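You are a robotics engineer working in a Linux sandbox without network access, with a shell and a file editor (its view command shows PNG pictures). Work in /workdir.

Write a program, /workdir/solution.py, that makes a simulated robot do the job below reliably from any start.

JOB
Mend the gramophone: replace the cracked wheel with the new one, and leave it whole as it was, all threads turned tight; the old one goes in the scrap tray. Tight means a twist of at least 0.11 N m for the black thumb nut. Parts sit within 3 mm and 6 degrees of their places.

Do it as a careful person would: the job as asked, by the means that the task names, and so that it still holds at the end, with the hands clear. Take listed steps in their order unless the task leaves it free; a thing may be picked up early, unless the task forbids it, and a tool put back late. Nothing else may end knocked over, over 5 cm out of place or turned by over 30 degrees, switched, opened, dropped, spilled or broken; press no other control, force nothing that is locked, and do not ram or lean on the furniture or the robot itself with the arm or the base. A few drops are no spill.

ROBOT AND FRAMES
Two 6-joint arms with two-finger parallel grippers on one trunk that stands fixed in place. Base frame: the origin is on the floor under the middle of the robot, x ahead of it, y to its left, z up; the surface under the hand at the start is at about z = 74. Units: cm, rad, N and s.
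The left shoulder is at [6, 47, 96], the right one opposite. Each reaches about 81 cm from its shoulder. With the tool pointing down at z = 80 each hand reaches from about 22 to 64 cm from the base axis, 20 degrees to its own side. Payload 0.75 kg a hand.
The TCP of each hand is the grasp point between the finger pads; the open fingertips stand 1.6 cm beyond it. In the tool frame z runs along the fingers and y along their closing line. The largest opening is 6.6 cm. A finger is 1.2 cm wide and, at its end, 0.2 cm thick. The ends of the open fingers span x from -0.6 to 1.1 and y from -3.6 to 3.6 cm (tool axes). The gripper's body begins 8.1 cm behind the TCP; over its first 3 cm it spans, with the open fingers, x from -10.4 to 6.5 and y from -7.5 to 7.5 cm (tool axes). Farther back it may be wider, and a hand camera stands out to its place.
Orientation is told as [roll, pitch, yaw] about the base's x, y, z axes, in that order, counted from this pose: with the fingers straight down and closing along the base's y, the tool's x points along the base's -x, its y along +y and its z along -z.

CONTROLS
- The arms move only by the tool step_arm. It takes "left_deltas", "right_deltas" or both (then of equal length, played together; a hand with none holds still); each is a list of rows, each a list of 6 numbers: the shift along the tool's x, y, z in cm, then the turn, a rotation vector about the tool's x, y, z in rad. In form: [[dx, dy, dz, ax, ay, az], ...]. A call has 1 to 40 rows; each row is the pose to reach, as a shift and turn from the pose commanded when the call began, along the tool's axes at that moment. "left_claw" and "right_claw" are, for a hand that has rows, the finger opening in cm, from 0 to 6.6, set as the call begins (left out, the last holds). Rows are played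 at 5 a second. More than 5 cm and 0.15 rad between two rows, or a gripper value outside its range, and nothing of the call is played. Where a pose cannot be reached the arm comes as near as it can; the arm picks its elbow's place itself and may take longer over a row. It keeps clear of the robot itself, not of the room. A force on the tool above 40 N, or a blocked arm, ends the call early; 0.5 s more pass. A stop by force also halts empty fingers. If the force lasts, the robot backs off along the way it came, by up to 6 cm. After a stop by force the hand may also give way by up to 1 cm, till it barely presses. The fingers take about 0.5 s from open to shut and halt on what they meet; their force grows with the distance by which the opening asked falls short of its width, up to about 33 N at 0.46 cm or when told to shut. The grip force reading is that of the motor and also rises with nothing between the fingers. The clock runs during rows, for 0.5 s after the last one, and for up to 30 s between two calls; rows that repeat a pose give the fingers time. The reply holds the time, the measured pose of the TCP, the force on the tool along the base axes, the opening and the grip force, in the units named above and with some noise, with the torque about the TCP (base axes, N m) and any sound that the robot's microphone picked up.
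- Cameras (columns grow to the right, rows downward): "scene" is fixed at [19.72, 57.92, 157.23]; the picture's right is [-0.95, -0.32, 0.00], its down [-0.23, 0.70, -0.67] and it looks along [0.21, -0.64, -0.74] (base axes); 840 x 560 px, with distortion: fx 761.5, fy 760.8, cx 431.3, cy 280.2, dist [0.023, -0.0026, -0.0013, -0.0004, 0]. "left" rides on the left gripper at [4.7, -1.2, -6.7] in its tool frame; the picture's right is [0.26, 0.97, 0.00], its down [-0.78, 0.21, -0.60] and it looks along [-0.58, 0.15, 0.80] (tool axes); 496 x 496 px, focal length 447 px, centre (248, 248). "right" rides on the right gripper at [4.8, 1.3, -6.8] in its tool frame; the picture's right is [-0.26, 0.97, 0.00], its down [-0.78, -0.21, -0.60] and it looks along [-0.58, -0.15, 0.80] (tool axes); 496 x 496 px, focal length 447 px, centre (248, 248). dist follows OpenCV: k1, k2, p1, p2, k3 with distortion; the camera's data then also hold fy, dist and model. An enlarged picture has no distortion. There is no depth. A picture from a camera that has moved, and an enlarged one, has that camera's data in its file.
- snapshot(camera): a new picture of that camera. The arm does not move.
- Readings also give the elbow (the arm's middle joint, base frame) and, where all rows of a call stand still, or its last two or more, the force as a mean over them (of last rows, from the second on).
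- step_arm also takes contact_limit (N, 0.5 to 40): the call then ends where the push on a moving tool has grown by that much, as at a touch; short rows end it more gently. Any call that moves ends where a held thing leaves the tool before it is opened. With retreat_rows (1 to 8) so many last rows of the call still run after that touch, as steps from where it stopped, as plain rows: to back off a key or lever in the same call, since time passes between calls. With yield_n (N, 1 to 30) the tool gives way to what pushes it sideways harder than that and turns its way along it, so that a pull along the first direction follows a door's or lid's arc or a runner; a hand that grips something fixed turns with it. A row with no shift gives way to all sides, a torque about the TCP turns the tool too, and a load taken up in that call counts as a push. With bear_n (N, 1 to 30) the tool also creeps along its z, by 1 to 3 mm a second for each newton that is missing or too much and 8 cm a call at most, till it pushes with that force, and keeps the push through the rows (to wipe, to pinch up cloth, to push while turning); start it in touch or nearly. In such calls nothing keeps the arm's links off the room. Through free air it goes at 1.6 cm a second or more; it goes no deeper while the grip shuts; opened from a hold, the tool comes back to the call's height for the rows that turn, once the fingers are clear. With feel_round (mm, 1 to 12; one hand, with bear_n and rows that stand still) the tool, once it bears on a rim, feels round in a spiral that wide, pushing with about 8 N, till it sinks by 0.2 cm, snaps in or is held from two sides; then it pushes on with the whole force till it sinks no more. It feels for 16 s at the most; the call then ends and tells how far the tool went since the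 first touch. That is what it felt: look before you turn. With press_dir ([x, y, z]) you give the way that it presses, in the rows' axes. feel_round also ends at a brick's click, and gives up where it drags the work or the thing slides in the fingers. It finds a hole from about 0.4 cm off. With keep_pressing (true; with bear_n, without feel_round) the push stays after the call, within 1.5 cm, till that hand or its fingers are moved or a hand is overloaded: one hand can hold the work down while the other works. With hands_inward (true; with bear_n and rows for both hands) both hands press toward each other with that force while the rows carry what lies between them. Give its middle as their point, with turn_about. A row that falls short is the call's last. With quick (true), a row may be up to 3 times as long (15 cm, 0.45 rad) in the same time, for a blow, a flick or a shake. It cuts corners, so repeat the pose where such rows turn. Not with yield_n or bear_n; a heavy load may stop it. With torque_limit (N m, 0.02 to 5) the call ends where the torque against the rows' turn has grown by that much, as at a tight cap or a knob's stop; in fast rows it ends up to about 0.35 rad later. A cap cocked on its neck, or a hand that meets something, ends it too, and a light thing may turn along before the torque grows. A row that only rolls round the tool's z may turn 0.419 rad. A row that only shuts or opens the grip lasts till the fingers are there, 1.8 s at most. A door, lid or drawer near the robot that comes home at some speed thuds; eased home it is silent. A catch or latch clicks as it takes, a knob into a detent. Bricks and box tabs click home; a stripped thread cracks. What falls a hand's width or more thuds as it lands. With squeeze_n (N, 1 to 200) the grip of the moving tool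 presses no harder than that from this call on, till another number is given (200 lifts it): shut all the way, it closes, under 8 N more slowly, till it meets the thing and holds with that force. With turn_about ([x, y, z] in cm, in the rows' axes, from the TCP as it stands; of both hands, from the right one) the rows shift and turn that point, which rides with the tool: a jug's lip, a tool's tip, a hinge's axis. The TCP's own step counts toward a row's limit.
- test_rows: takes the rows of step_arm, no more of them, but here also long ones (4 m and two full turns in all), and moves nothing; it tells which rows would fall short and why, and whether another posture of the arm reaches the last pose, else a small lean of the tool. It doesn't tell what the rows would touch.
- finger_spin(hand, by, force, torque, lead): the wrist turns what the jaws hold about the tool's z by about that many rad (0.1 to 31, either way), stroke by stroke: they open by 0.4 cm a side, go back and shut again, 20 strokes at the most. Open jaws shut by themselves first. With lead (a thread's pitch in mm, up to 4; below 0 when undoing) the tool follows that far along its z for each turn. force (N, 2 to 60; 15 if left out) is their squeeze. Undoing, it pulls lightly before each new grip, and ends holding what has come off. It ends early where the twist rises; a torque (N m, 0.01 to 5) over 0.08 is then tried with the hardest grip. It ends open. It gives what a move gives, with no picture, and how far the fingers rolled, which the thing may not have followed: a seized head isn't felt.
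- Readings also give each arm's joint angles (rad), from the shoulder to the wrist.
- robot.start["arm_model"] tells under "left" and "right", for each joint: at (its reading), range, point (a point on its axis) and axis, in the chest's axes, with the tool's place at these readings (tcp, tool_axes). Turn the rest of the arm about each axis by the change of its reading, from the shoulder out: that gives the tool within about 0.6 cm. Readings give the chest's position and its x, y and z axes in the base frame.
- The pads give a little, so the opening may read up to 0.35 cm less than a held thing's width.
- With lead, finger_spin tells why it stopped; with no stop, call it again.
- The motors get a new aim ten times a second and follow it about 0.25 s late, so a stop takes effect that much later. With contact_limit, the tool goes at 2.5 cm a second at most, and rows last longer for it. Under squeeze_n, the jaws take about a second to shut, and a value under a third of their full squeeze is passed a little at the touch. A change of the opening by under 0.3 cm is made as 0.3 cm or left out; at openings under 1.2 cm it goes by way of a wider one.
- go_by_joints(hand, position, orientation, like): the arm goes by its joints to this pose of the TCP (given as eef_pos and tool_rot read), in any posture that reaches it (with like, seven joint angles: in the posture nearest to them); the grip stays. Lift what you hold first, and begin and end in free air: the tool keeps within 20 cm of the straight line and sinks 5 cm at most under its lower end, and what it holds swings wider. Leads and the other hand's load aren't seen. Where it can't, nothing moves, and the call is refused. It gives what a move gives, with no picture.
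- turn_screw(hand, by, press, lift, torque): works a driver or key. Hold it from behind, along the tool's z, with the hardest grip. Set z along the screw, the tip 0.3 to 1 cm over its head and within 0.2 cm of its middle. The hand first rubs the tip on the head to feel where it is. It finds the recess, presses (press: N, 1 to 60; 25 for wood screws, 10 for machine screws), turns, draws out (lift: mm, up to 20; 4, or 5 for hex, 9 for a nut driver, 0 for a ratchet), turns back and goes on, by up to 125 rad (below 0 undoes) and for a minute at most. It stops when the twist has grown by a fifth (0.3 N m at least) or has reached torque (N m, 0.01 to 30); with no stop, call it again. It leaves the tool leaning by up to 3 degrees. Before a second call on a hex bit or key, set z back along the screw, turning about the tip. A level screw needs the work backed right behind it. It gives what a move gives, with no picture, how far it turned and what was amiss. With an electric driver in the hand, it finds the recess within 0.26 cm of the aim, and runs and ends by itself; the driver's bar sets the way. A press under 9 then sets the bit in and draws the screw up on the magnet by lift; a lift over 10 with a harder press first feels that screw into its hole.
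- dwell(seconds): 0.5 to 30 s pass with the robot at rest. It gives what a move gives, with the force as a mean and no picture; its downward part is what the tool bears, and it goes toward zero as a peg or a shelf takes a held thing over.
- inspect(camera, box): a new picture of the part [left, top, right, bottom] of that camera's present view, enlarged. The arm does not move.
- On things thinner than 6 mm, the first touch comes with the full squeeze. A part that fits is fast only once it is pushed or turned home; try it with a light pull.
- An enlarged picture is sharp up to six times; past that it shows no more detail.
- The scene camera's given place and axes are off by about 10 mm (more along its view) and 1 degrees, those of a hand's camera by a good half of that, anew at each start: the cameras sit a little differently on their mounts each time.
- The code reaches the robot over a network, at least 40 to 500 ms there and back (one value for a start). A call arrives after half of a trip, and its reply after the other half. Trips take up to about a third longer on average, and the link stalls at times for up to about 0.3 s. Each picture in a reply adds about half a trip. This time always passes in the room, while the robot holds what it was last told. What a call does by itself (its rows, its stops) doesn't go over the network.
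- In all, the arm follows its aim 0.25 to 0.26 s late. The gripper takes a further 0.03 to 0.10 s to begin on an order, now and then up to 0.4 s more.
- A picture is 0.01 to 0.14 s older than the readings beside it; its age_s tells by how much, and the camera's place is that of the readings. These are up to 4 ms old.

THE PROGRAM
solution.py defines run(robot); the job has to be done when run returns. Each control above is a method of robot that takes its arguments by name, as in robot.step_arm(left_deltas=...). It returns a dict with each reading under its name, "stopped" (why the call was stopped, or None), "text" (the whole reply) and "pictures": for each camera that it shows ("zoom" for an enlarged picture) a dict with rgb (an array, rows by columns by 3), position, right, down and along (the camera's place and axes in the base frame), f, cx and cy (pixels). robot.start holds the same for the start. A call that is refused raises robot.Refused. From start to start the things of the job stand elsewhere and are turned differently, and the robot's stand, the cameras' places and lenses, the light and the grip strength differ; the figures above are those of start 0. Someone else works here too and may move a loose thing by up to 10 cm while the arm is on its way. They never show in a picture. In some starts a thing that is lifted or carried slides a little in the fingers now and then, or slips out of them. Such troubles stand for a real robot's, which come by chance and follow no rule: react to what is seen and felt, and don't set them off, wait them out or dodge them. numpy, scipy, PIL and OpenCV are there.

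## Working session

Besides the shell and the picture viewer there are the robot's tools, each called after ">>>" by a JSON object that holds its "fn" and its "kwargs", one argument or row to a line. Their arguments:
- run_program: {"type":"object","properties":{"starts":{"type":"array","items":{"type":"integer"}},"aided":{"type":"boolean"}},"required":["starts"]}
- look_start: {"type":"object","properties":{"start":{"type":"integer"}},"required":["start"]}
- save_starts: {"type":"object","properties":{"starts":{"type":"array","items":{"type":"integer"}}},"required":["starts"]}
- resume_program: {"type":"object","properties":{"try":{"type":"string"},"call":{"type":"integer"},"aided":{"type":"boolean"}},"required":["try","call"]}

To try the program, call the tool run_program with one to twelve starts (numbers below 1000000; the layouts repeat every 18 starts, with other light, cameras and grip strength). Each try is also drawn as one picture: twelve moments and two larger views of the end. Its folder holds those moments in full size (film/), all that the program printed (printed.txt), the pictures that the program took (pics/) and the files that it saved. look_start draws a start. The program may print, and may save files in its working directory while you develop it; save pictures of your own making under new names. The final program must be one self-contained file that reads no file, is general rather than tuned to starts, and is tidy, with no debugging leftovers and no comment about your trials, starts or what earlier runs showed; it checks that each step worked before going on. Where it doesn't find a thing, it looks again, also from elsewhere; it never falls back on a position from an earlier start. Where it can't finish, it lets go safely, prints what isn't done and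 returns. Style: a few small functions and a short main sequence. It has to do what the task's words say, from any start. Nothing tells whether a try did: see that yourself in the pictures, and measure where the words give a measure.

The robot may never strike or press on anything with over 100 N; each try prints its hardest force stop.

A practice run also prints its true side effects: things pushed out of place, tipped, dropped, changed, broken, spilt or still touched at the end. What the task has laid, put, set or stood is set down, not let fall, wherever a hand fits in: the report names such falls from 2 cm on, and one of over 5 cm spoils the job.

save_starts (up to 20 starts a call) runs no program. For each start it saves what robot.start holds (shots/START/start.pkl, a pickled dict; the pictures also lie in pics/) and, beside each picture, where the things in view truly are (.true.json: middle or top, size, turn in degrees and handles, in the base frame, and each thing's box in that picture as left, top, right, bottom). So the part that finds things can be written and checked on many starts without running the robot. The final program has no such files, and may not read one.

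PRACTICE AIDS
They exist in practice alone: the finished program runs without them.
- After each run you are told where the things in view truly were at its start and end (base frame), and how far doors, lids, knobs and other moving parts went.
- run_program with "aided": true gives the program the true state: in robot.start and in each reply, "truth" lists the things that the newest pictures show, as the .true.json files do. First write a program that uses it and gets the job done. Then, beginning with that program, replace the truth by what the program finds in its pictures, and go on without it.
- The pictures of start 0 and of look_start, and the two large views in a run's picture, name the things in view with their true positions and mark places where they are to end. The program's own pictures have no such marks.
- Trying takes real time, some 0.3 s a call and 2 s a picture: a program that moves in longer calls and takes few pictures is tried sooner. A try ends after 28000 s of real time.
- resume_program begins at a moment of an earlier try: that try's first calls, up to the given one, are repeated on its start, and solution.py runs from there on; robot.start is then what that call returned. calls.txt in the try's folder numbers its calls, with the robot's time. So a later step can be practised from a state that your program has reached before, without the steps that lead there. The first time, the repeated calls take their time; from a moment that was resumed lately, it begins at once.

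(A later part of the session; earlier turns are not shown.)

>>> {"fn": "run_program", "kwargs": {
  "starts": [1008,1009,1010,1012,1013,1014,1015,1016,1017,1018,1019,1020]
}}

```text
start 1008: the program ran to its end; ended at 411 s after 205 calls; force stops 0; side effects: none; picture: runs/038_start1008/film.png
truly, at the start (base frame, cm): new wheel middle [31.9, -6.3, 75.2], turned -52.0 degrees; gramophone platter middle [43.5, 15.5, 82.6], turned -90.0 degrees; brass spacer middle [43.5, 15.5, 85.2], turned -90.0 degrees; black thumb nut middle [43.5, 15.5, 86.7], turned -90.0 degrees; scrap tray inside top [50.1, -11.4, 74.4], turned -95.0 degrees; red portable gramophone middle [43.5, 13.0, 80.4], turned -90.0 degrees; spares board middle [33.9, -12.7, 74.4], turned -105.0 degrees; scrap tray middle [50.1, -11.4, 75.5], turned -95.0 degrees; gramophone leaflet middle [71.3, 12.3, 87.3], turned -89.0 degrees
truly, at the end (base frame, cm): gramophone platter middle [43.5, 15.4, 82.6], turned -79.0 degrees; brass spacer middle [39.2, 21.7, 83.8], turned -80.0 degrees; scrap tray inside top [50.1, -11.4, 74.4], turned -95.0 degrees; spares board middle [33.9, -12.7, 74.4], turned -105.0 degrees; scrap tray middle [50.1, -11.4, 75.5], turned -95.0 degrees; red portable gramophone middle [43.5, 13.0, 80.4], turned -90.0 degrees
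Trouble: the spacer slipped out of the fingers
Trouble: the fingers do not get down beside the spacer
Trouble: the fingers do not get down beside the spacer
Trouble: the fingers do not get down beside the spacer
Not done: take the spacer off; take the platter off; take the cap off; take the cracked wheel off; put the cracked wheel in the scrap tray; fetch the new wheel; fit the new wheel; fit the cap; fit the platter; fit the spacer; fit the thumb nut; take the hands clear

start 1009: the program ran to its end; ended at 1024 s after 430 calls; force stops 0; side effects: none; picture: runs/038_start1009/film.png
truly, at the start (base frame, cm): new wheel middle [33.8, -15.9, 75.4], turned -28.0 degrees; gramophone platter middle [43.5, 10.5, 82.6], turned -90.0 degrees; brass spacer middle [43.5, 10.5, 85.2], turned -90.0 degrees; black thumb nut middle [43.5, 10.5, 86.7], turned -90.0 degrees; scrap tray inside top [50.0, -15.8, 74.4], turned -70.0 degrees; red portable gramophone middle [43.5, 8.0, 80.4], turned -90.0 degrees; spares board middle [30.7, -19.8, 74.4], turned -98.0 degrees; gramophone leaflet middle [70.6, 6.3, 87.3], turned -94.0 degrees; scrap tray middle [50.0, -15.8, 75.5], turned -70.0 degrees
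truly, at the end (base frame, cm): gramophone platter middle [43.5, 10.4, 82.6], turned -96.0 degrees; brass spacer middle [43.5, 10.4, 85.2], turned -91.0 degrees; black thumb nut middle [43.5, 10.4, 86.7], turned -84.0 degrees; cracked wheel middle [50.2, -16.0, 74.9], turned -38.0 degrees; scrap tray inside top [50.1, -15.7, 74.4], turned -70.0 degrees; spares board middle [30.7, -19.8, 74.4], turned -98.0 degrees; scrap tray middle [50.1, -15.7, 75.5], turned -70.0 degrees; red portable gramophone middle [43.5, 7.9, 80.4], turned -90.0 degrees
The thumb nut is tight: the wrist reads 0.41 N m.
The gramophone is mended.

start 1010: the program ran to its end; ended at 894 s after 450 calls; force stops 0; side effects: none; picture: runs/038_start1010/film.png
truly, at the start (base frame, cm): new wheel middle [44.0, -13.0, 75.3], turned -162.0 degrees; gramophone platter middle [48.5, 15.5, 82.6], turned -90.0 degrees; brass spacer middle [48.5, 15.5, 85.2], turned -90.0 degrees; black thumb nut middle [48.5, 15.5, 86.7], turned -90.0 degrees; scrap tray inside top [54.7, -15.1, 74.4], turned -89.0 degrees; red portable gramophone middle [48.5, 13.0, 80.4], turned -90.0 degrees; spares board middle [39.6, -10.9, 74.4], turned -105.0 degrees; scrap tray middle [54.7, -15.1, 75.5], turned -89.0 degrees; gramophone leaflet middle [76.1, 15.2, 87.3], turned -100.0 degrees
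truly, at the end (base frame, cm): gramophone platter middle [48.5, 15.6, 82.6], turned -90.0 degrees; brass spacer middle [48.4, 15.6, 85.2], turned -90.0 degrees; black thumb nut middle [48.5, 15.5, 86.7], turned -130.0 degrees; cracked wheel middle [54.8, -15.2, 74.9], turned -38.0 degrees; scrap tray inside top [54.7, -15.1, 74.4], turned -89.0 degrees; spares board middle [39.5, -10.9, 74.4], turned -106.0 degrees; scrap tray middle [54.7, -15.1, 75.5], turned -89.0 degrees; red portable gramophone middle [48.5, 13.0, 80.4], turned -90.0 degrees; small yellow t-shirt middle [56.0, 59.2, 77.0], its own corners (two of the hem, then the upper outer ends) [[50.6, 57.5, 74.1], [51.9, 63.8, 74.1], [54.2, 68.7, 74.1], [60.5, 57.4, 74.1]], the middle of its top edge [54.8, 64.3, 77.3], 21% lying open
The thumb nut is tight: the wrist reads 0.4 N m.
The gramophone is mended.

start 1012: the program ran to its end; ended at 627 s after 348 calls; force stops 0; side effects: none; picture: runs/038_start1012/film.png
truly, at the start (base frame, cm): new wheel middle [30.1, -9.1, 75.4], turned -179.0 degrees; gramophone platter middle [43.5, 15.5, 82.6], turned -90.0 degrees; brass spacer middle [43.5, 15.5, 85.2], turned -90.0 degrees; black thumb nut middle [43.5, 15.5, 86.7], turned -90.0 degrees; scrap tray inside top [47.6, -17.1, 74.4], turned -108.0 degrees; spares board middle [34.5, -12.0, 74.4], turned -90.0 degrees; red portable gramophone middle [43.5, 13.0, 80.4], turned -90.0 degrees; scrap tray middle [47.6, -17.1, 75.5], turned -108.0 degrees; gramophone leaflet middle [72.1, 17.8, 87.3], turned -87.0 degrees; red top cross middle [63.9, 25.5, 138.9], turned -90.0 degrees
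truly, at the end (base frame, cm): new wheel middle [30.1, -9.1, 75.4], turned -179.0 degrees; gramophone platter middle [45.2, 38.0, 76.0], turned -90.0 degrees; brass spacer middle [30.5, 40.0, 74.6], turned -92.0 degrees; white retaining cap middle [29.8, 33.7, 74.6], turned -38.0 degrees; black thumb nut middle [30.3, 46.3, 74.8], turned -91.0 degrees; cracked wheel middle [25.8, 13.7, 74.5], turned -53.0 degrees; scrap tray inside top [47.6, -17.1, 74.4], turned -108.0 degrees; spares board middle [34.5, -12.0, 74.4], turned -90.0 degrees; scrap tray middle [47.6, -17.1, 75.5], turned -108.0 degrees; red portable gramophone middle [43.5, 13.0, 80.4], turned -90.0 degrees; small yellow t-shirt middle [51.0, 59.2, 77.0], its own corners (two of the hem, then the upper outer ends) [[45.6, 57.6, 74.1], [46.8, 63.8, 74.1], [49.2, 68.8, 74.1], [55.5, 57.4, 74.1]], the middle of its top edge [49.8, 64.3, 77.3], 21% lying open
truly, parts that move: props drawer slides from 0 (shut) to 328 (open) mm: 0 at the start, 0 to 0 on the way, 0 at the end
Trouble: the fingers missed the cracked wheel
Trouble: the cracked wheel is not to be seen
Trouble: the cracked wheel is not to be seen
Trouble: the cracked wheel is not to be seen
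Not done: put the cracked wheel in the scrap tray; fetch the new wheel; fit the new wheel; fit the cap; fit the platter; fit the spacer; fit the thumb nut; take the hands clear

start 1013: the program ran to its end; ended at 959 s after 427 calls; force stops 0; side effects: none; picture: runs/038_start1013/film.png
truly, at the start (base frame, cm): new wheel middle [32.7, -21.0, 75.2], turned 50.0 degrees; gramophone platter middle [43.5, 10.5, 82.6], turned -90.0 degrees; brass spacer middle [43.5, 10.5, 85.2], turned -90.0 degrees; black thumb nut middle [43.5, 10.5, 86.7], turned -90.0 degrees; scrap tray inside top [47.0, -18.6, 74.4], turned -84.0 degrees; red portable gramophone middle [43.5, 8.0, 80.4], turned -90.0 degrees; spares board middle [34.3, -14.8, 74.4], turned -84.0 degrees; scrap tray middle [47.0, -18.6, 75.5], turned -84.0 degrees
truly, at the end (base frame, cm): gramophone platter middle [43.5, 10.6, 82.6], turned -90.0 degrees; brass spacer middle [43.4, 10.6, 85.2], turned -92.0 degrees; black thumb nut middle [43.5, 10.6, 86.7], turned -92.0 degrees; cracked wheel middle [46.9, -19.1, 74.9], turned -38.0 degrees; scrap tray inside top [47.1, -18.5, 74.4], turned -84.0 degrees; spares board middle [34.3, -14.8, 74.4], turned -84.0 degrees; scrap tray middle [47.1, -18.5, 75.5], turned -84.0 degrees; red portable gramophone middle [43.5, 8.1, 80.4], turned -90.0 degrees; light tent light switch middle [39.4, -54.0, 84.3], turned to -10.0 degrees (shut -10.0, open 10.0); small yellow t-shirt middle [51.0, 54.2, 77.0], its own corners (two of the hem, then the upper outer ends) [[45.6, 52.6, 74.1], [46.8, 58.8, 74.1], [49.2, 63.8, 74.1], [55.5, 52.4, 74.1]], the middle of its top edge [49.8, 59.3, 77.3], 21% lying open; gramophone leaflet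 middle [70.4, 15.9, 87.3], turned -88.0 degrees
truly, parts that move: light tent light switch turns from -10 (shut) to 10 (open) degrees: -10 at the start, -10 to -10 on the way, -10 at the end
The thumb nut is tight: the wrist reads 0.45 N m.
The gramophone is mended.

start 1014: the program ran to its end; ended at 921 s after 426 calls; force stops 0; side effects: none; picture: runs/038_start1014/film.png
truly, at the start (base frame, cm): new wheel middle [36.8, -8.2, 75.4], turned 161.0 degrees; gramophone platter middle [43.5, 15.5, 82.6], turned -90.0 degrees; brass spacer middle [43.5, 15.5, 85.2], turned -90.0 degrees; black thumb nut middle [43.5, 15.5, 86.7], turned -90.0 degrees; scrap tray inside top [48.4, -14.8, 74.4], turned -100.0 degrees; red portable gramophone middle [43.5, 13.0, 80.4], turned -90.0 degrees; spares board middle [34.1, -12.1, 74.4], turned -108.0 degrees; scrap tray middle [48.4, -14.8, 75.5], turned -100.0 degrees
truly, at the end (base frame, cm): gramophone platter middle [43.4, 15.6, 82.6], turned -90.0 degrees; brass spacer middle [43.4, 15.6, 85.2], turned -90.0 degrees; black thumb nut middle [43.4, 15.6, 86.7], turned -97.0 degrees; cracked wheel middle [48.5, -14.5, 74.9], turned -38.0 degrees; scrap tray inside top [48.7, -14.6, 74.4], turned -100.0 degrees; spares board middle [34.1, -12.1, 74.4], turned -108.0 degrees; scrap tray middle [48.7, -14.6, 75.5], turned -100.0 degrees; red portable gramophone middle [43.4, 13.1, 80.4], turned -90.0 degrees
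The thumb nut is tight: the wrist reads 0.44 N m.
The gramophone is mended.

start 1015: the program ran to its end; ended at 900 s after 472 calls; force stops 0; side effects: none; picture: runs/038_start1015/film.png
truly, at the start (base frame, cm): new wheel middle [43.4, -14.4, 75.4], turned -108.0 degrees; gramophone platter middle [53.5, 15.5, 82.6], turned -90.0 degrees; brass spacer middle [53.5, 15.5, 85.2], turned -90.0 degrees; black thumb nut middle [53.5, 15.5, 86.7], turned -90.0 degrees; scrap tray inside top [58.0, -13.4, 74.4], turned -88.0 degrees; spares board middle [44.1, -10.0, 74.4], turned -73.0 degrees; scrap tray middle [58.0, -13.4, 75.5], turned -88.0 degrees; red portable gramophone middle [53.5, 13.0, 80.4], turned -90.0 degrees
truly, at the end (base frame, cm): gramophone platter middle [53.5, 15.5, 82.6], turned -91.0 degrees; brass spacer middle [53.5, 15.5, 85.2], turned -90.0 degrees; black thumb nut middle [53.5, 15.5, 86.7], turned -101.0 degrees; cracked wheel middle [58.2, -13.4, 74.9], turned -38.0 degrees; scrap tray inside top [58.2, -13.4, 74.4], turned -88.0 degrees; spares board middle [44.1, -10.0, 74.4], turned -73.0 degrees; scrap tray middle [58.2, -13.4, 75.5], turned -88.0 degrees; red portable gramophone middle [53.5, 13.0, 80.4], turned -90.0 degrees; gramophone leaflet middle [79.2, 18.7, 87.3], turned -98.0 degrees
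Trouble: the fingers missed the cap
The thumb nut is tight: the wrist reads 0.37 N m.
The gramophone is mended.

start 1016: the program ran to its end; ended at 917 s after 469 calls; force stops 0; side effects: none; picture: runs/038_start1016/film.png
truly, at the start (base frame, cm): new wheel middle [42.8, -17.2, 75.4], turned -48.0 degrees; gramophone platter middle [48.5, 15.5, 82.6], turned -90.0 degrees; brass spacer middle [48.5, 15.5, 85.2], turned -90.0 degrees; black thumb nut middle [48.5, 15.5, 86.7], turned -90.0 degrees; scrap tray inside top [56.0, -15.4, 74.4], turned -119.0 degrees; spares board middle [39.9, -12.5, 74.4], turned -91.0 degrees; scrap tray middle [56.0, -15.4, 75.5], turned -119.0 degrees; red portable gramophone middle [48.5, 13.0, 80.4], turned -90.0 degrees
truly, at the end (base frame, cm): gramophone platter middle [48.6, 15.5, 82.6], turned -91.0 degrees; brass spacer middle [48.6, 15.4, 85.2], turned -92.0 degrees; black thumb nut middle [48.6, 15.5, 86.7], turned -99.0 degrees; cracked wheel middle [56.2, -15.4, 74.9], turned -37.0 degrees; scrap tray inside top [56.1, -15.4, 74.4], turned -119.0 degrees; spares board middle [39.9, -12.5, 74.4], turned -91.0 degrees; scrap tray middle [56.1, -15.4, 75.5], turned -119.0 degrees; red portable gramophone middle [48.6, 13.0, 80.4], turned -90.0 degrees; small yellow t-shirt middle [56.0, 59.2, 77.0], its own corners (two of the hem, then the upper outer ends) [[50.6, 57.6, 74.1], [51.8, 63.8, 74.1], [54.2, 68.8, 74.1], [60.5, 57.4, 74.1]], the middle of its top edge [54.8, 64.3, 77.3], 21% lying open; gramophone leaflet middle [75.1, 17.6, 87.3], turned -99.0 degrees
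truly, parts that move: props drawer slides from 0 (shut) to 328 (open) mm: 0 at the start, 0 to 0 on the way, 0 at the end
Trouble: the fingers missed the cap
The thumb nut is tight: the wrist reads 0.45 N m.
The gramophone is mended.

start 1017: the program ran to its end; ended at 820 s after 423 calls; force stops 0; side effects: none; picture: runs/038_start1017/film.png
truly, at the start (base frame, cm): new wheel middle [31.2, -22.4, 75.4], turned 111.0 degrees; gramophone platter middle [43.5, 10.5, 82.6], turned -90.0 degrees; brass spacer middle [43.5, 10.5, 85.2], turned -90.0 degrees; black thumb nut middle [43.5, 10.5, 86.7], turned -90.0 degrees; scrap tray inside top [49.2, -16.8, 74.4], turned -100.0 degrees; spares board middle [34.9, -22.3, 74.4], turned -79.0 degrees; scrap tray middle [49.2, -16.8, 75.5], turned -100.0 degrees; red portable gramophone middle [43.5, 8.0, 80.4], turned -90.0 degrees; gramophone leaflet middle [67.4, 6.1, 87.3], turned -89.0 degrees
truly, at the end (base frame, cm): gramophone platter middle [43.5, 10.5, 82.6], turned -90.0 degrees; brass spacer middle [43.6, 10.5, 85.2], turned -91.0 degrees; black thumb nut middle [43.6, 10.5, 86.7], turned -72.0 degrees; cracked wheel middle [49.7, -16.8, 74.9], turned 64.0 degrees; scrap tray inside top [49.4, -16.7, 74.4], turned -100.0 degrees; spares board middle [34.9, -22.4, 74.4], turned -79.0 degrees; scrap tray middle [49.4, -16.7, 75.5], turned -100.0 degrees; red portable gramophone middle [43.6, 8.0, 80.4], turned -90.0 degrees; small yellow t-shirt middle [51.0, 54.2, 77.0], its own corners (two of the hem, then the upper outer ends) [[45.6, 52.6, 74.1], [46.9, 58.8, 74.1], [49.2, 63.7, 74.1], [55.5, 52.4, 74.1]], the middle of its top edge [49.8, 59.3, 77.3], 21%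 lying open
The thumb nut is tight: the wrist reads 0.42 N m.
The gramophone is mended.

start 1018: the program ran to its end; ended at 964 s after 453 calls; force stops 0; side effects: none; picture: runs/038_start1018/film.png
truly, at the start (base frame, cm): new wheel middle [39.7, -23.0, 75.4], turned 73.0 degrees; gramophone platter middle [48.5, 10.5, 82.6], turned -90.0 degrees; brass spacer middle [48.5, 10.5, 85.2], turned -90.0 degrees; black thumb nut middle [48.5, 10.5, 86.7], turned -90.0 degrees; scrap tray inside top [53.4, -21.8, 74.4], turned -94.0 degrees; spares board middle [39.5, -18.4, 74.4], turned -116.0 degrees; small yellow t-shirt middle [56.0, 54.2, 77.0], its own corners (two of the hem, then the upper outer ends) [[50.6, 52.5, 74.1], [51.9, 58.8, 74.1], [54.2, 63.7, 74.1], [60.5, 52.4, 74.1]], the middle of its top edge [54.8, 59.3, 77.3], 21% lying open; red portable gramophone middle [48.5, 8.0, 80.4], turned -90.0 degrees; scrap tray middle [53.4, -21.8, 75.5], turned -94.0 degrees
truly, at the end (base frame, cm): gramophone platter middle [48.5, 10.5, 82.6], turned -91.0 degrees; brass spacer middle [48.4, 10.5, 85.2], turned -91.0 degrees; black thumb nut middle [48.5, 10.5, 86.7], turned -91.0 degrees; cracked wheel middle [53.5, -21.2, 74.9], turned -38.0 degrees; scrap tray inside top [53.6, -21.7, 74.4], turned -94.0 degrees; spares board middle [39.5, -18.3, 74.4], turned -116.0 degrees; scrap tray middle [53.6, -21.7, 75.5], turned -94.0 degrees; red portable gramophone middle [48.5, 8.0, 80.4], turned -90.0 degrees; small yellow t-shirt middle [56.0, 54.2, 77.0], its own corners (two of the hem, then the upper outer ends) [[50.6, 52.5, 74.1], [51.9, 58.8, 74.1], [54.2, 63.7, 74.1], [60.5, 52.4, 74.1]], the middle of its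 top edge [54.8, 59.3, 77.3], 21% lying open; gramophone leaflet middle [76.4, 12.9, 87.3], turned -81.0 degrees
Trouble: the platter slipped out of the fingers
The thumb nut is tight: the wrist reads 0.65 N m.
The gramophone is mended.

start 1019: the program ran to its end; ended at 844 s after 435 calls; force stops 0; side effects: none; picture: runs/038_start1019/film.png
truly, at the start (base frame, cm): new wheel middle [37.4, -15.1, 75.4], turned -98.0 degrees; gramophone platter middle [43.5, 15.5, 82.6], turned -90.0 degrees; brass spacer middle [43.5, 15.5, 85.2], turned -90.0 degrees; black thumb nut middle [43.5, 15.5, 86.7], turned -90.0 degrees; scrap tray inside top [49.6, -16.4, 74.4], turned -85.0 degrees; red portable gramophone middle [43.5, 13.0, 80.4], turned -90.0 degrees; spares board middle [32.7, -12.7, 74.4], turned -85.0 degrees; scrap tray middle [49.6, -16.4, 75.5], turned -85.0 degrees
truly, at the end (base frame, cm): gramophone platter middle [43.5, 15.5, 82.6], turned -90.0 degrees; brass spacer middle [43.5, 15.6, 85.2], turned -89.0 degrees; black thumb nut middle [43.4, 15.6, 86.7], turned -98.0 degrees; cracked wheel middle [50.0, -16.4, 74.9], turned -37.0 degrees; scrap tray inside top [49.9, -16.2, 74.4], turned -84.0 degrees; spares board middle [32.7, -12.7, 74.4], turned -85.0 degrees; scrap tray middle [49.9, -16.2, 75.5], turned -84.0 degrees; red portable gramophone middle [43.4, 13.1, 80.4], turned -90.0 degrees; small yellow t-shirt middle [51.0, 59.2, 77.0], its own corners (two of the hem, then the upper outer ends) [[45.6, 57.6, 74.1], [46.8, 63.8, 74.1], [49.2, 68.8, 74.1], [55.5, 57.4, 74.1]], the middle of its top edge [49.8, 64.3, 77.3], 21% lying open
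The thumb nut is tight: the wrist reads 0.37 N m.
The gramophone is mended.

start 1020: the program ran to its end; ended at 844 s after 416 calls; force stops 0; side effects: none; picture: runs/038_start1020/film.png
truly, at the start (base frame, cm): new wheel middle [34.2, -11.2, 75.2], turned -18.0 degrees; gramophone platter middle [43.5, 10.5, 82.6], turned -90.0 degrees; brass spacer middle [43.5, 10.5, 85.2], turned -90.0 degrees; black thumb nut middle [43.5, 10.5, 86.7], turned -90.0 degrees; scrap tray inside top [48.4, -18.4, 74.4], turned -100.0 degrees; spares board middle [33.5, -17.0, 74.4], turned -89.0 degrees; red portable gramophone middle [43.5, 8.0, 80.4], turned -90.0 degrees; scrap tray middle [48.4, -18.4, 75.5], turned -100.0 degrees; gramophone leaflet middle [69.7, 14.5, 87.3], turned -100.0 degrees
truly, at the end (base frame, cm): gramophone platter middle [43.5, 10.5, 82.6], turned -89.0 degrees; brass spacer middle [43.5, 10.6, 85.2], turned -90.0 degrees; black thumb nut middle [43.5, 10.5, 86.7], turned -79.0 degrees; cracked wheel middle [48.6, -18.4, 74.9], turned -39.0 degrees; scrap tray inside top [48.5, -18.3, 74.4], turned -100.0 degrees; spares board middle [33.5, -17.0, 74.4], turned -89.0 degrees; scrap tray middle [48.5, -18.3, 75.5], turned -100.0 degrees; red portable gramophone middle [43.5, 8.0, 80.4], turned -90.0 degrees; small yellow t-shirt middle [51.0, 54.2, 77.0], its own corners (two of the hem, then the upper outer ends) [[45.6, 52.6, 74.1], [46.8, 58.8, 74.1], [49.2, 63.8, 74.1], [55.5, 52.4, 74.1]], the middle of its top edge [49.8, 59.3, 77.3], 21% lying open; gramophone leaflet middle [69.7, 14.5, 87.3], turned -100.0 degrees
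The thumb nut is tight: the wrist reads 0.36 N m.
The gramophone is mended.
```

View /workdir/runs/038_start1008/film.png

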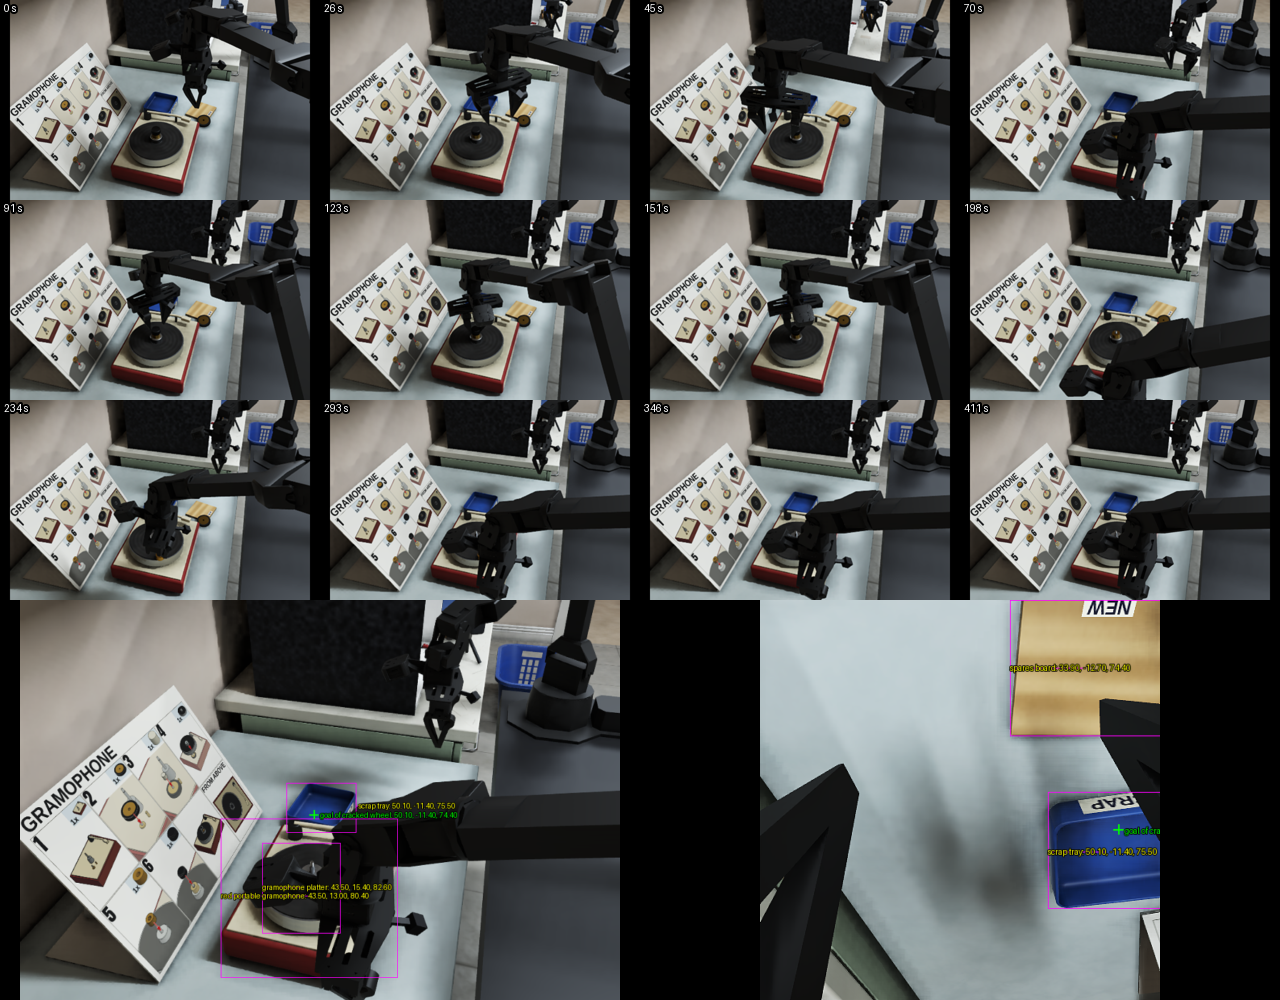

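```bash
cd /workdir; ls runs/038_start1008 runs/038_start1008/pics | grep -v json | tr '\n' ' '; echo; ls runs/038_start1012/pics | grep -v json| tr '\n' ' '; echo; sed -n 85,205p runs/038_start1008/calls.txt | tr '\n' ';' | cut -c1-3000; cat dev/mont.py; cat dev/base.py
```

```text
runs/038_start1008: calls.txt film film.png pics printed.txt solution.py  runs/038_start1008/pics: 000_left.png 000_right.png 000_scene.png 005_left.png 009_left.png 012_left.png 016_left.png 020_left.png 023_left.png 027_left.png 031_left.png 035_left.png 040_right.png 044_right.png 048_right.png 051_right.png 055_right.png 059_right.png 064_left.png 128_left.png 143_left.png 148_left.png 153_left.png 158_left.png 161_left.png 165_left.png 177_left.png 181_left.png 187_left.png 191_left.png 195_left.png 198_left.png 210_left.png 214_left.png 220_left.png 224_left.png 227_left.png 232_left.png 235_left.png 
000_left.png 000_right.png 000_scene.png 005_left.png 009_left.png 012_left.png 016_left.png 020_left.png 023_left.png 027_left.png 031_left.png 035_left.png 040_right.png 043_right.png 047_right.png 051_right.png 054_right.png 058_right.png 064_left.png 121_left.png 141_left.png 160_left.png 199_left.png 222_right.png 225_right.png 230_right.png 233_right.png 248_right.png 251_right.png 255_right.png 261_right.png 264_right.png 269_right.png 275_right.png 278_right.png 283_right.png 289_right.png 292_right.png 301_right.png 304_right.png 309_right.png 314_right.png 317_right.png 322_right.png 328_right.png 333_right.png 338_right.png 341_right.png 351_right.png 354_right.png 358_right.png 364_right.png 367_right.png 372_right.png 377_right.png 382_right.png 386_right.png 391_right.png 
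85 180.9 s step_arm;86 185.9 s step_arm;87 187.2 s step_arm;88 188.5 s step_arm;89 189.8 s step_arm;90 191.4 s step_arm;91 194.1 s step_arm;92 197.8 s step_arm;93 200.1 s step_arm;94 201.6 s step_arm;95 203.5 s step_arm;96 205.1 s step_arm;97 206.8 s step_arm;98 208.5 s step_arm;99 210.8 s step_arm;100 214.8 s step_arm;101 216.1 s dwell;102 216.5 s snapshot;103 221.1 s step_arm;104 222.6 s step_arm;105 224.2 s step_arm;106 225.8 s step_arm;107 227.3 s step_arm;108 229.0 s step_arm;109 231.1 s step_arm;110 233.6 s step_arm;111 236.0 s step_arm;112 237.6 s step_arm;113 241.5 s step_arm;114 242.9 s dwell;115 243.3 s snapshot;116 247.8 s step_arm;117 249.5 s step_arm;118 250.9 s dwell;119 251.3 s snapshot;120 253.9 s step_arm;121 256.0 s step_arm;122 257.7 s step_arm;123 259.1 s dwell;124 259.5 s snapshot;125 262.4 s step_arm;126 264.7 s step_arm;127 266.1 s dwell;128 266.5 s snapshot;129 269.1 s step_arm;130 270.5 s dwell;131 270.9 s snapshot;132 275.6 s step_arm;133 277.0 s dwell;134 277.4 s snapshot;135 279.7 s step_arm;136 281.2 s step_arm;137 283.0 s step_arm;138 284.5 s step_arm;139 286.3 s step_arm;140 288.0 s step_arm;141 291.3 s step_arm;142 292.8 s step_arm;143 296.8 s step_arm;144 298.3 s dwell;145 298.7 s snapshot;146 303.2 s step_arm;147 305.0 s step_arm;148 306.4 s dwell;149 306.8 s snapshot;150 309.3 s step_arm;151 311.4 s step_arm;152 313.1 s step_arm;153 314.6 s dwell;154 315.0 s snapshot;155 317.9 s step_arm;156 320.2 s step_arm;157 321.6 s dwell;158 321.9 s snapshot;159 324.6 s step_arm;160 326.0 s dwell;161 326.4 s snapshot;162 330.8 s step_arm;163 332.2 s dwell;164 332.6 s snapshot;165 334.9 s step_arm;166 336.4 s step_arm;167 338.2 s step_arm;168 339.7 s step_arm;169 341.4 s step_arm;170 343.1 s step_arm;171 346.3 s step_arm;172 347.8 s step_arm;173 351.7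 s step_arm;174 353.1 s dwell;175 353.5 s snapshot;176 358.0 s step_arm;177 359.7 s step_arm;178 361.1 s dwell;179 361.5 s snapshot;180 363.9 s step_arm;181 366.1 s step_arm;182 367.8 s step_arm;183 369.2 s dwell;184 369.6 s snapshot;185 372.4 s step_arm;186 374.8 s step_arm;187 376.2 s dwell;188 376.6 s snapshot;189 381.6 s step_arm;190 383.0 s dwell;191 383.3 s snapshot;192 385.6 s step_arm;193 389.3 s step_arm;194 390.6 s dwell;195 391.1 s snapshot;196 395.6 s step_arm;197 397.0 s dwell;198 397.4 s snapshot;199 399.6 s step_arm;200 401.3 s step_arm;201 403.1 s step_arm;202 404.8 s step_arm;203 406.2 s step_arm;204 409.3 s step_arm;205 410.9 s step_arm;
import sys,glob
from PIL import Image, ImageDraw
def mont(fs,out,cols=4,size=496):
    rows=(len(fs)+cols-1)//cols
    im=Image.new('RGB',(size*cols,size*rows))
    for j,f in enumerate(fs):
        a=Image.open(f).convert('RGB') if isinstance(f,str) else Image.fromarray(f)
        s=size/max(a.size); a=a.resize((int(a.size[0]*s),int(a.size[1]*s)),Image.LANCZOS)
        if isinstance(f,str): ImageDraw.Draw(a).text((3,3),f.split('/')[-1],fill=(255,0,255))
        im.paste(a,((j%cols)*size,(j//cols)*size))
    im.save(out)
if __name__=='__main__':
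    mont(sys.argv[4:],sys.argv[1],int(sys.argv[2]),int(sys.argv[3]))
import numpy as np, pickle, time
from scipy.spatial.transform import Rotation as Rot
np.set_printoptions(precision=3,suppress=True,linewidth=160)
R0=np.diag([-1.,1,-1])
def ori(roll=0,pitch=0,yaw=0): return Rot.from_euler('xyz',[roll,pitch,yaw]).as_matrix()@R0
class Log:
    """wraps robot; stores every call"""
    def __init__(s,robot):
        s.r=robot; s.start=robot.start; s.Refused=robot.Refused; s.f=open('log.pkl','wb'); s.last=robot.start; s.n=0
        pickle.dump(('start',{},robot.start),s.f)
    def __getattr__(s,name):
        def call(**k):
            out=getattr(s.r,name)(**k); s.n+=1
            pickle.dump((name,k,out),s.f); s.f.flush()
            if 'left_eef_pos' in out: s.last=out
            return out
        return call
def load(run):
    import glob
    f=open(glob.glob(f'/workdir/runs/{run}'+('' if '_' in run else '*')+'/log.pkl')[0],'rb'); L=[]
    while True:
        try: L.append(pickle.load(f))
        except EOFError: return L
def pose(r,h): return np.array(r[h+'_eef_pos']),ori(*r[h+'_tool_rot'])
def move(rb,h,p,R,speed=3.,hold=0,**k):
    p0,Rc=pose(rb.last,h)
    d=Rc.T@(np.array(p)-p0); w=Rot.from_matrix(Rc.T@R).as_rotvec()
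    n=int(min(40-hold,max(1,np.ceil(np.linalg.norm(d)/speed),np.ceil(np.linalg.norm(w)/0.12))))
    rows=[list(map(float,np.r_[d,w]*(i+1)/n)) for i in range(n)]
    rows+=[rows[-1]]*hold
    return rb.step_arm(**{h+'_deltas':rows},**k)
def claw(rb,h,w,**k): return rb.step_arm(**{h+'_deltas':[[0]*6],h+'_claw':w},**k)
def err(rb,h,p,R):
    p0,Rc=pose(rb.last,h); return np.r_[p0-p,np.degrees(Rot.from_matrix(Rc@R.T).as_rotvec())]
class Kin:
    def __init__(s,m):
        idx=[0,1,3,4,5,6]
        s.at=np.array(m['at'])[idx]; s.pt=np.array(m['point'])[idx]+[0,0,96]; s.ax=np.array(m['axis'])[idx]
        s.ax/=np.linalg.norm(s.ax,axis=1)[:,None]
        s.tcp=np.array(m['tcp'])+[0,0,96]; s.R=Rot.from_matrix(np.array(m['tool_axes']).T).as_matrix()
    def fk(s,q):
        R=np.eye(3); t=np.zeros(3); P=[];A=[]
        for i in range(6):
            P.append(R@s.pt[i]+t); A.append(R@s.ax[i])
            r=Rot.from_rotvec(s.ax[i]*(q[i]-s.at[i])).as_matrix()
            t=t+R@(s.pt[i]-r@s.pt[i]); R=R@r
        p=R@s.tcp+t; A=np.array(A)
        return p,R@s.R,np.vstack([np.cross(A,p-np.array(P)).T,A.T])
    def ik(s,p,R,q):
        q=np.array(q,float)
        for _ in range(30):
            p0,Rc,J=s.fk(q); e=np.r_[p-p0,Rot.from_matrix(R@Rc.T).as_rotvec()]
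            dq=np.linalg.solve(J,e); q+=dq*min(1,.3/np.abs(dq).max())
            if np.abs(dq).max()<1e-7: break
        return q
def qof(r,h): return np.array(r[h+'_joint angles'])[[0,1,3,4,5,6]]
```

```bash
cd /workdir/runs; python ../dev/mont.py /tmp/m1008.png 3 400 038_start1008/pics/{128,143,161,165,198,235}_left.png; python ../dev/mont.py /tmp/m1012.png 4 360 038_start1012/pics/{230,233,248,251,255,261,264,269}_right.png; sed -n 185,240p 038_start1012/calls.txt | tr '\n' ';'
```

```text
185 370.3 s snapshot;186 372.1 s step_arm;187 373.4 s dwell;188 373.7 s snapshot;189 376.9 s step_arm;190 378.3 s step_arm;191 379.6 s dwell;192 379.9 s snapshot;193 382.8 s step_arm;194 384.1 s dwell;195 384.4 s snapshot;196 386.9 s step_arm;197 388.4 s step_arm;198 390.0 s step_arm;199 391.4 s step_arm;200 393.2 s step_arm;201 394.7 s step_arm;202 396.3 s step_arm;203 397.9 s step_arm;204 399.9 s step_arm;205 402.9 s step_arm;206 404.3 s step_arm;207 406.3 s step_arm;208 407.6 s dwell;209 407.9 s snapshot;210 409.6 s step_arm;211 410.9 s dwell;212 411.2 s snapshot;213 414.4 s step_arm;214 416.0 s step_arm;215 417.3 s dwell;216 417.6 s snapshot;217 420.0 s step_arm;218 421.8 s step_arm;219 423.5 s step_arm;220 424.8 s dwell;221 425.0 s snapshot;222 428.5 s step_arm;223 429.8 s dwell;224 430.1 s snapshot;225 432.6 s step_arm;226 434.9 s step_arm;227 436.4 s step_arm;228 437.8 s dwell;229 438.0 s snapshot;230 440.2 s step_arm;231 442.1 s step_arm;232 443.6 s step_arm;233 444.9 s dwell;234 445.2 s snapshot;235 448.9 s step_arm;236 450.2 s dwell;237 450.5 s snapshot;238 453.0 s step_arm;239 456.2 s step_arm;240 457.8 s step_arm;
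```

View /tmp/m1008.png

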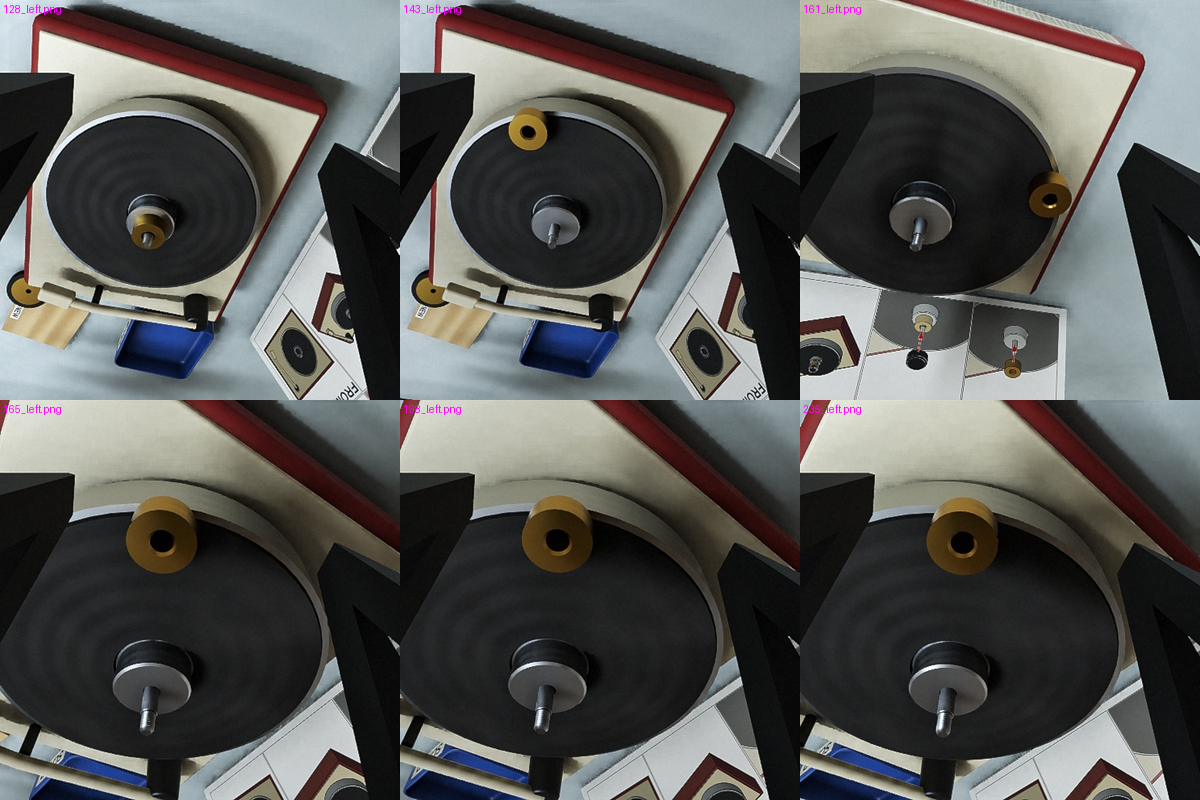

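View /tmp/m1012.png

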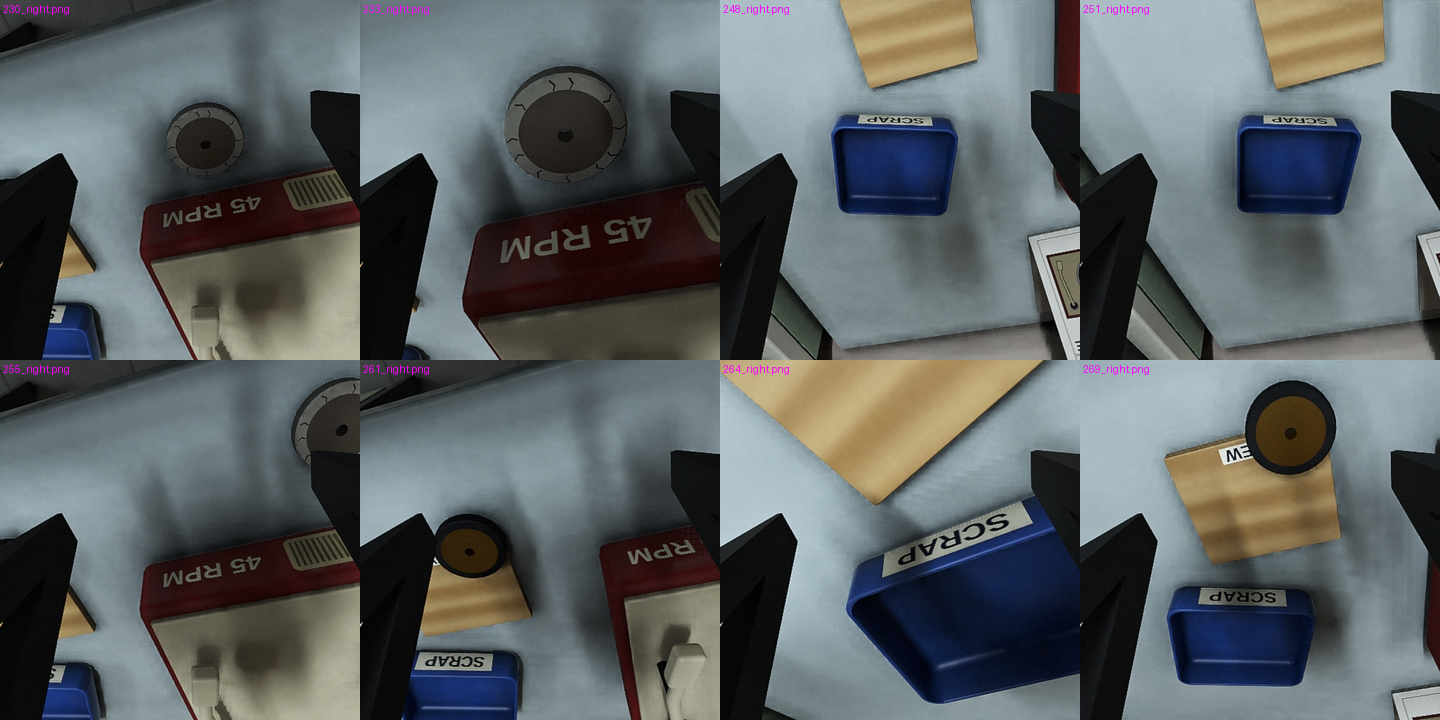

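```bash
cd /workdir/runs; for s in 1015 1016 1018 1010; do ls 038_start$s/pics | grep -v json | sed 's/.png//' | tail -n +19 | tr '\n' ' '; echo; done; sed -n 104,113p 038_start1008/calls.txt; cat 038_start1008/pics/165_left.json; ls 038_start1008/film
```

```text
061_left 118_left 142_left 163_left 206_left 231_right 235_right 238_right 258_right 262_right 265_right 284_left 289_left 292_left 310_left 313_left 318_left 321_left 332_left 337_left 342_left 345_left 374_left 377_left 380_left 383_left 408_left 411_left 415_left 418_left 440_left 443_left 447_left 450_left 523_left 
061_left 122_left 140_left 160_left 205_left 227_right 230_right 235_right 238_right 255_right 258_right 263_right 266_right 283_left 287_left 291_left 310_left 313_left 318_left 321_left 333_left 338_left 341_left 379_left 382_left 385_left 388_left 419_left 422_left 427_left 430_left 448_left 451_left 455_left 458_left 521_left 
064_left 125_left 144_left 157_left 178_left 219_left 241_right 244_right 249_right 252_right 272_right 275_right 280_right 283_right 302_left 306_left 309_left 329_left 332_left 336_left 340_left 369_left 372_left 375_left 379_left 404_left 407_left 411_left 414_left 430_left 434_left 438_left 441_left 507_left 
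062_left 121_left 140_left 160_left 197_left 222_right 225_right 230_right 233_right 252_right 255_right 260_right 265_right 270_right 273_right 292_left 296_left 299_left 320_left 323_left 327_left 330_left 359_left 362_left 365_left 368_left 394_left 397_left 401_left 404_left 419_left 422_left 426_left 429_left 502_left 
104 222.6 s step_arm
105 224.2 s step_arm
106 225.8 s step_arm
107 227.3 s step_arm
108 229.0 s step_arm
109 231.1 s step_arm
110 233.6 s step_arm
111 236.0 s step_arm
112 237.6 s step_arm
113 241.5 s step_arm
{"position": [38.08, 28.15, 95.34], "right": [0.8687, 0.4947, 0.0239], "down": [0.377, -0.6919, 0.6157], "along": [0.3211, -0.5259, -0.7876], "f": 447.1, "cx": 248.0, "cy": 248.0, "age_s": 0.081}00_0s.png
01_26s.png
02_45s.png
03_70s.png
04_91s.png
05_123s.png
06_151s.png
07_198s.png
08_234s.png
09_293s.png
10_346s.png
11_411s.png
```

```bash
cd /workdir/runs; python ../dev/mont.py /tmp/mcap.png 4 330 038_start1015/pics/{318,321,337,345}_left.png 038_start1016/pics/{318,321,338,341}_left.png
```

```text
(no output)
```

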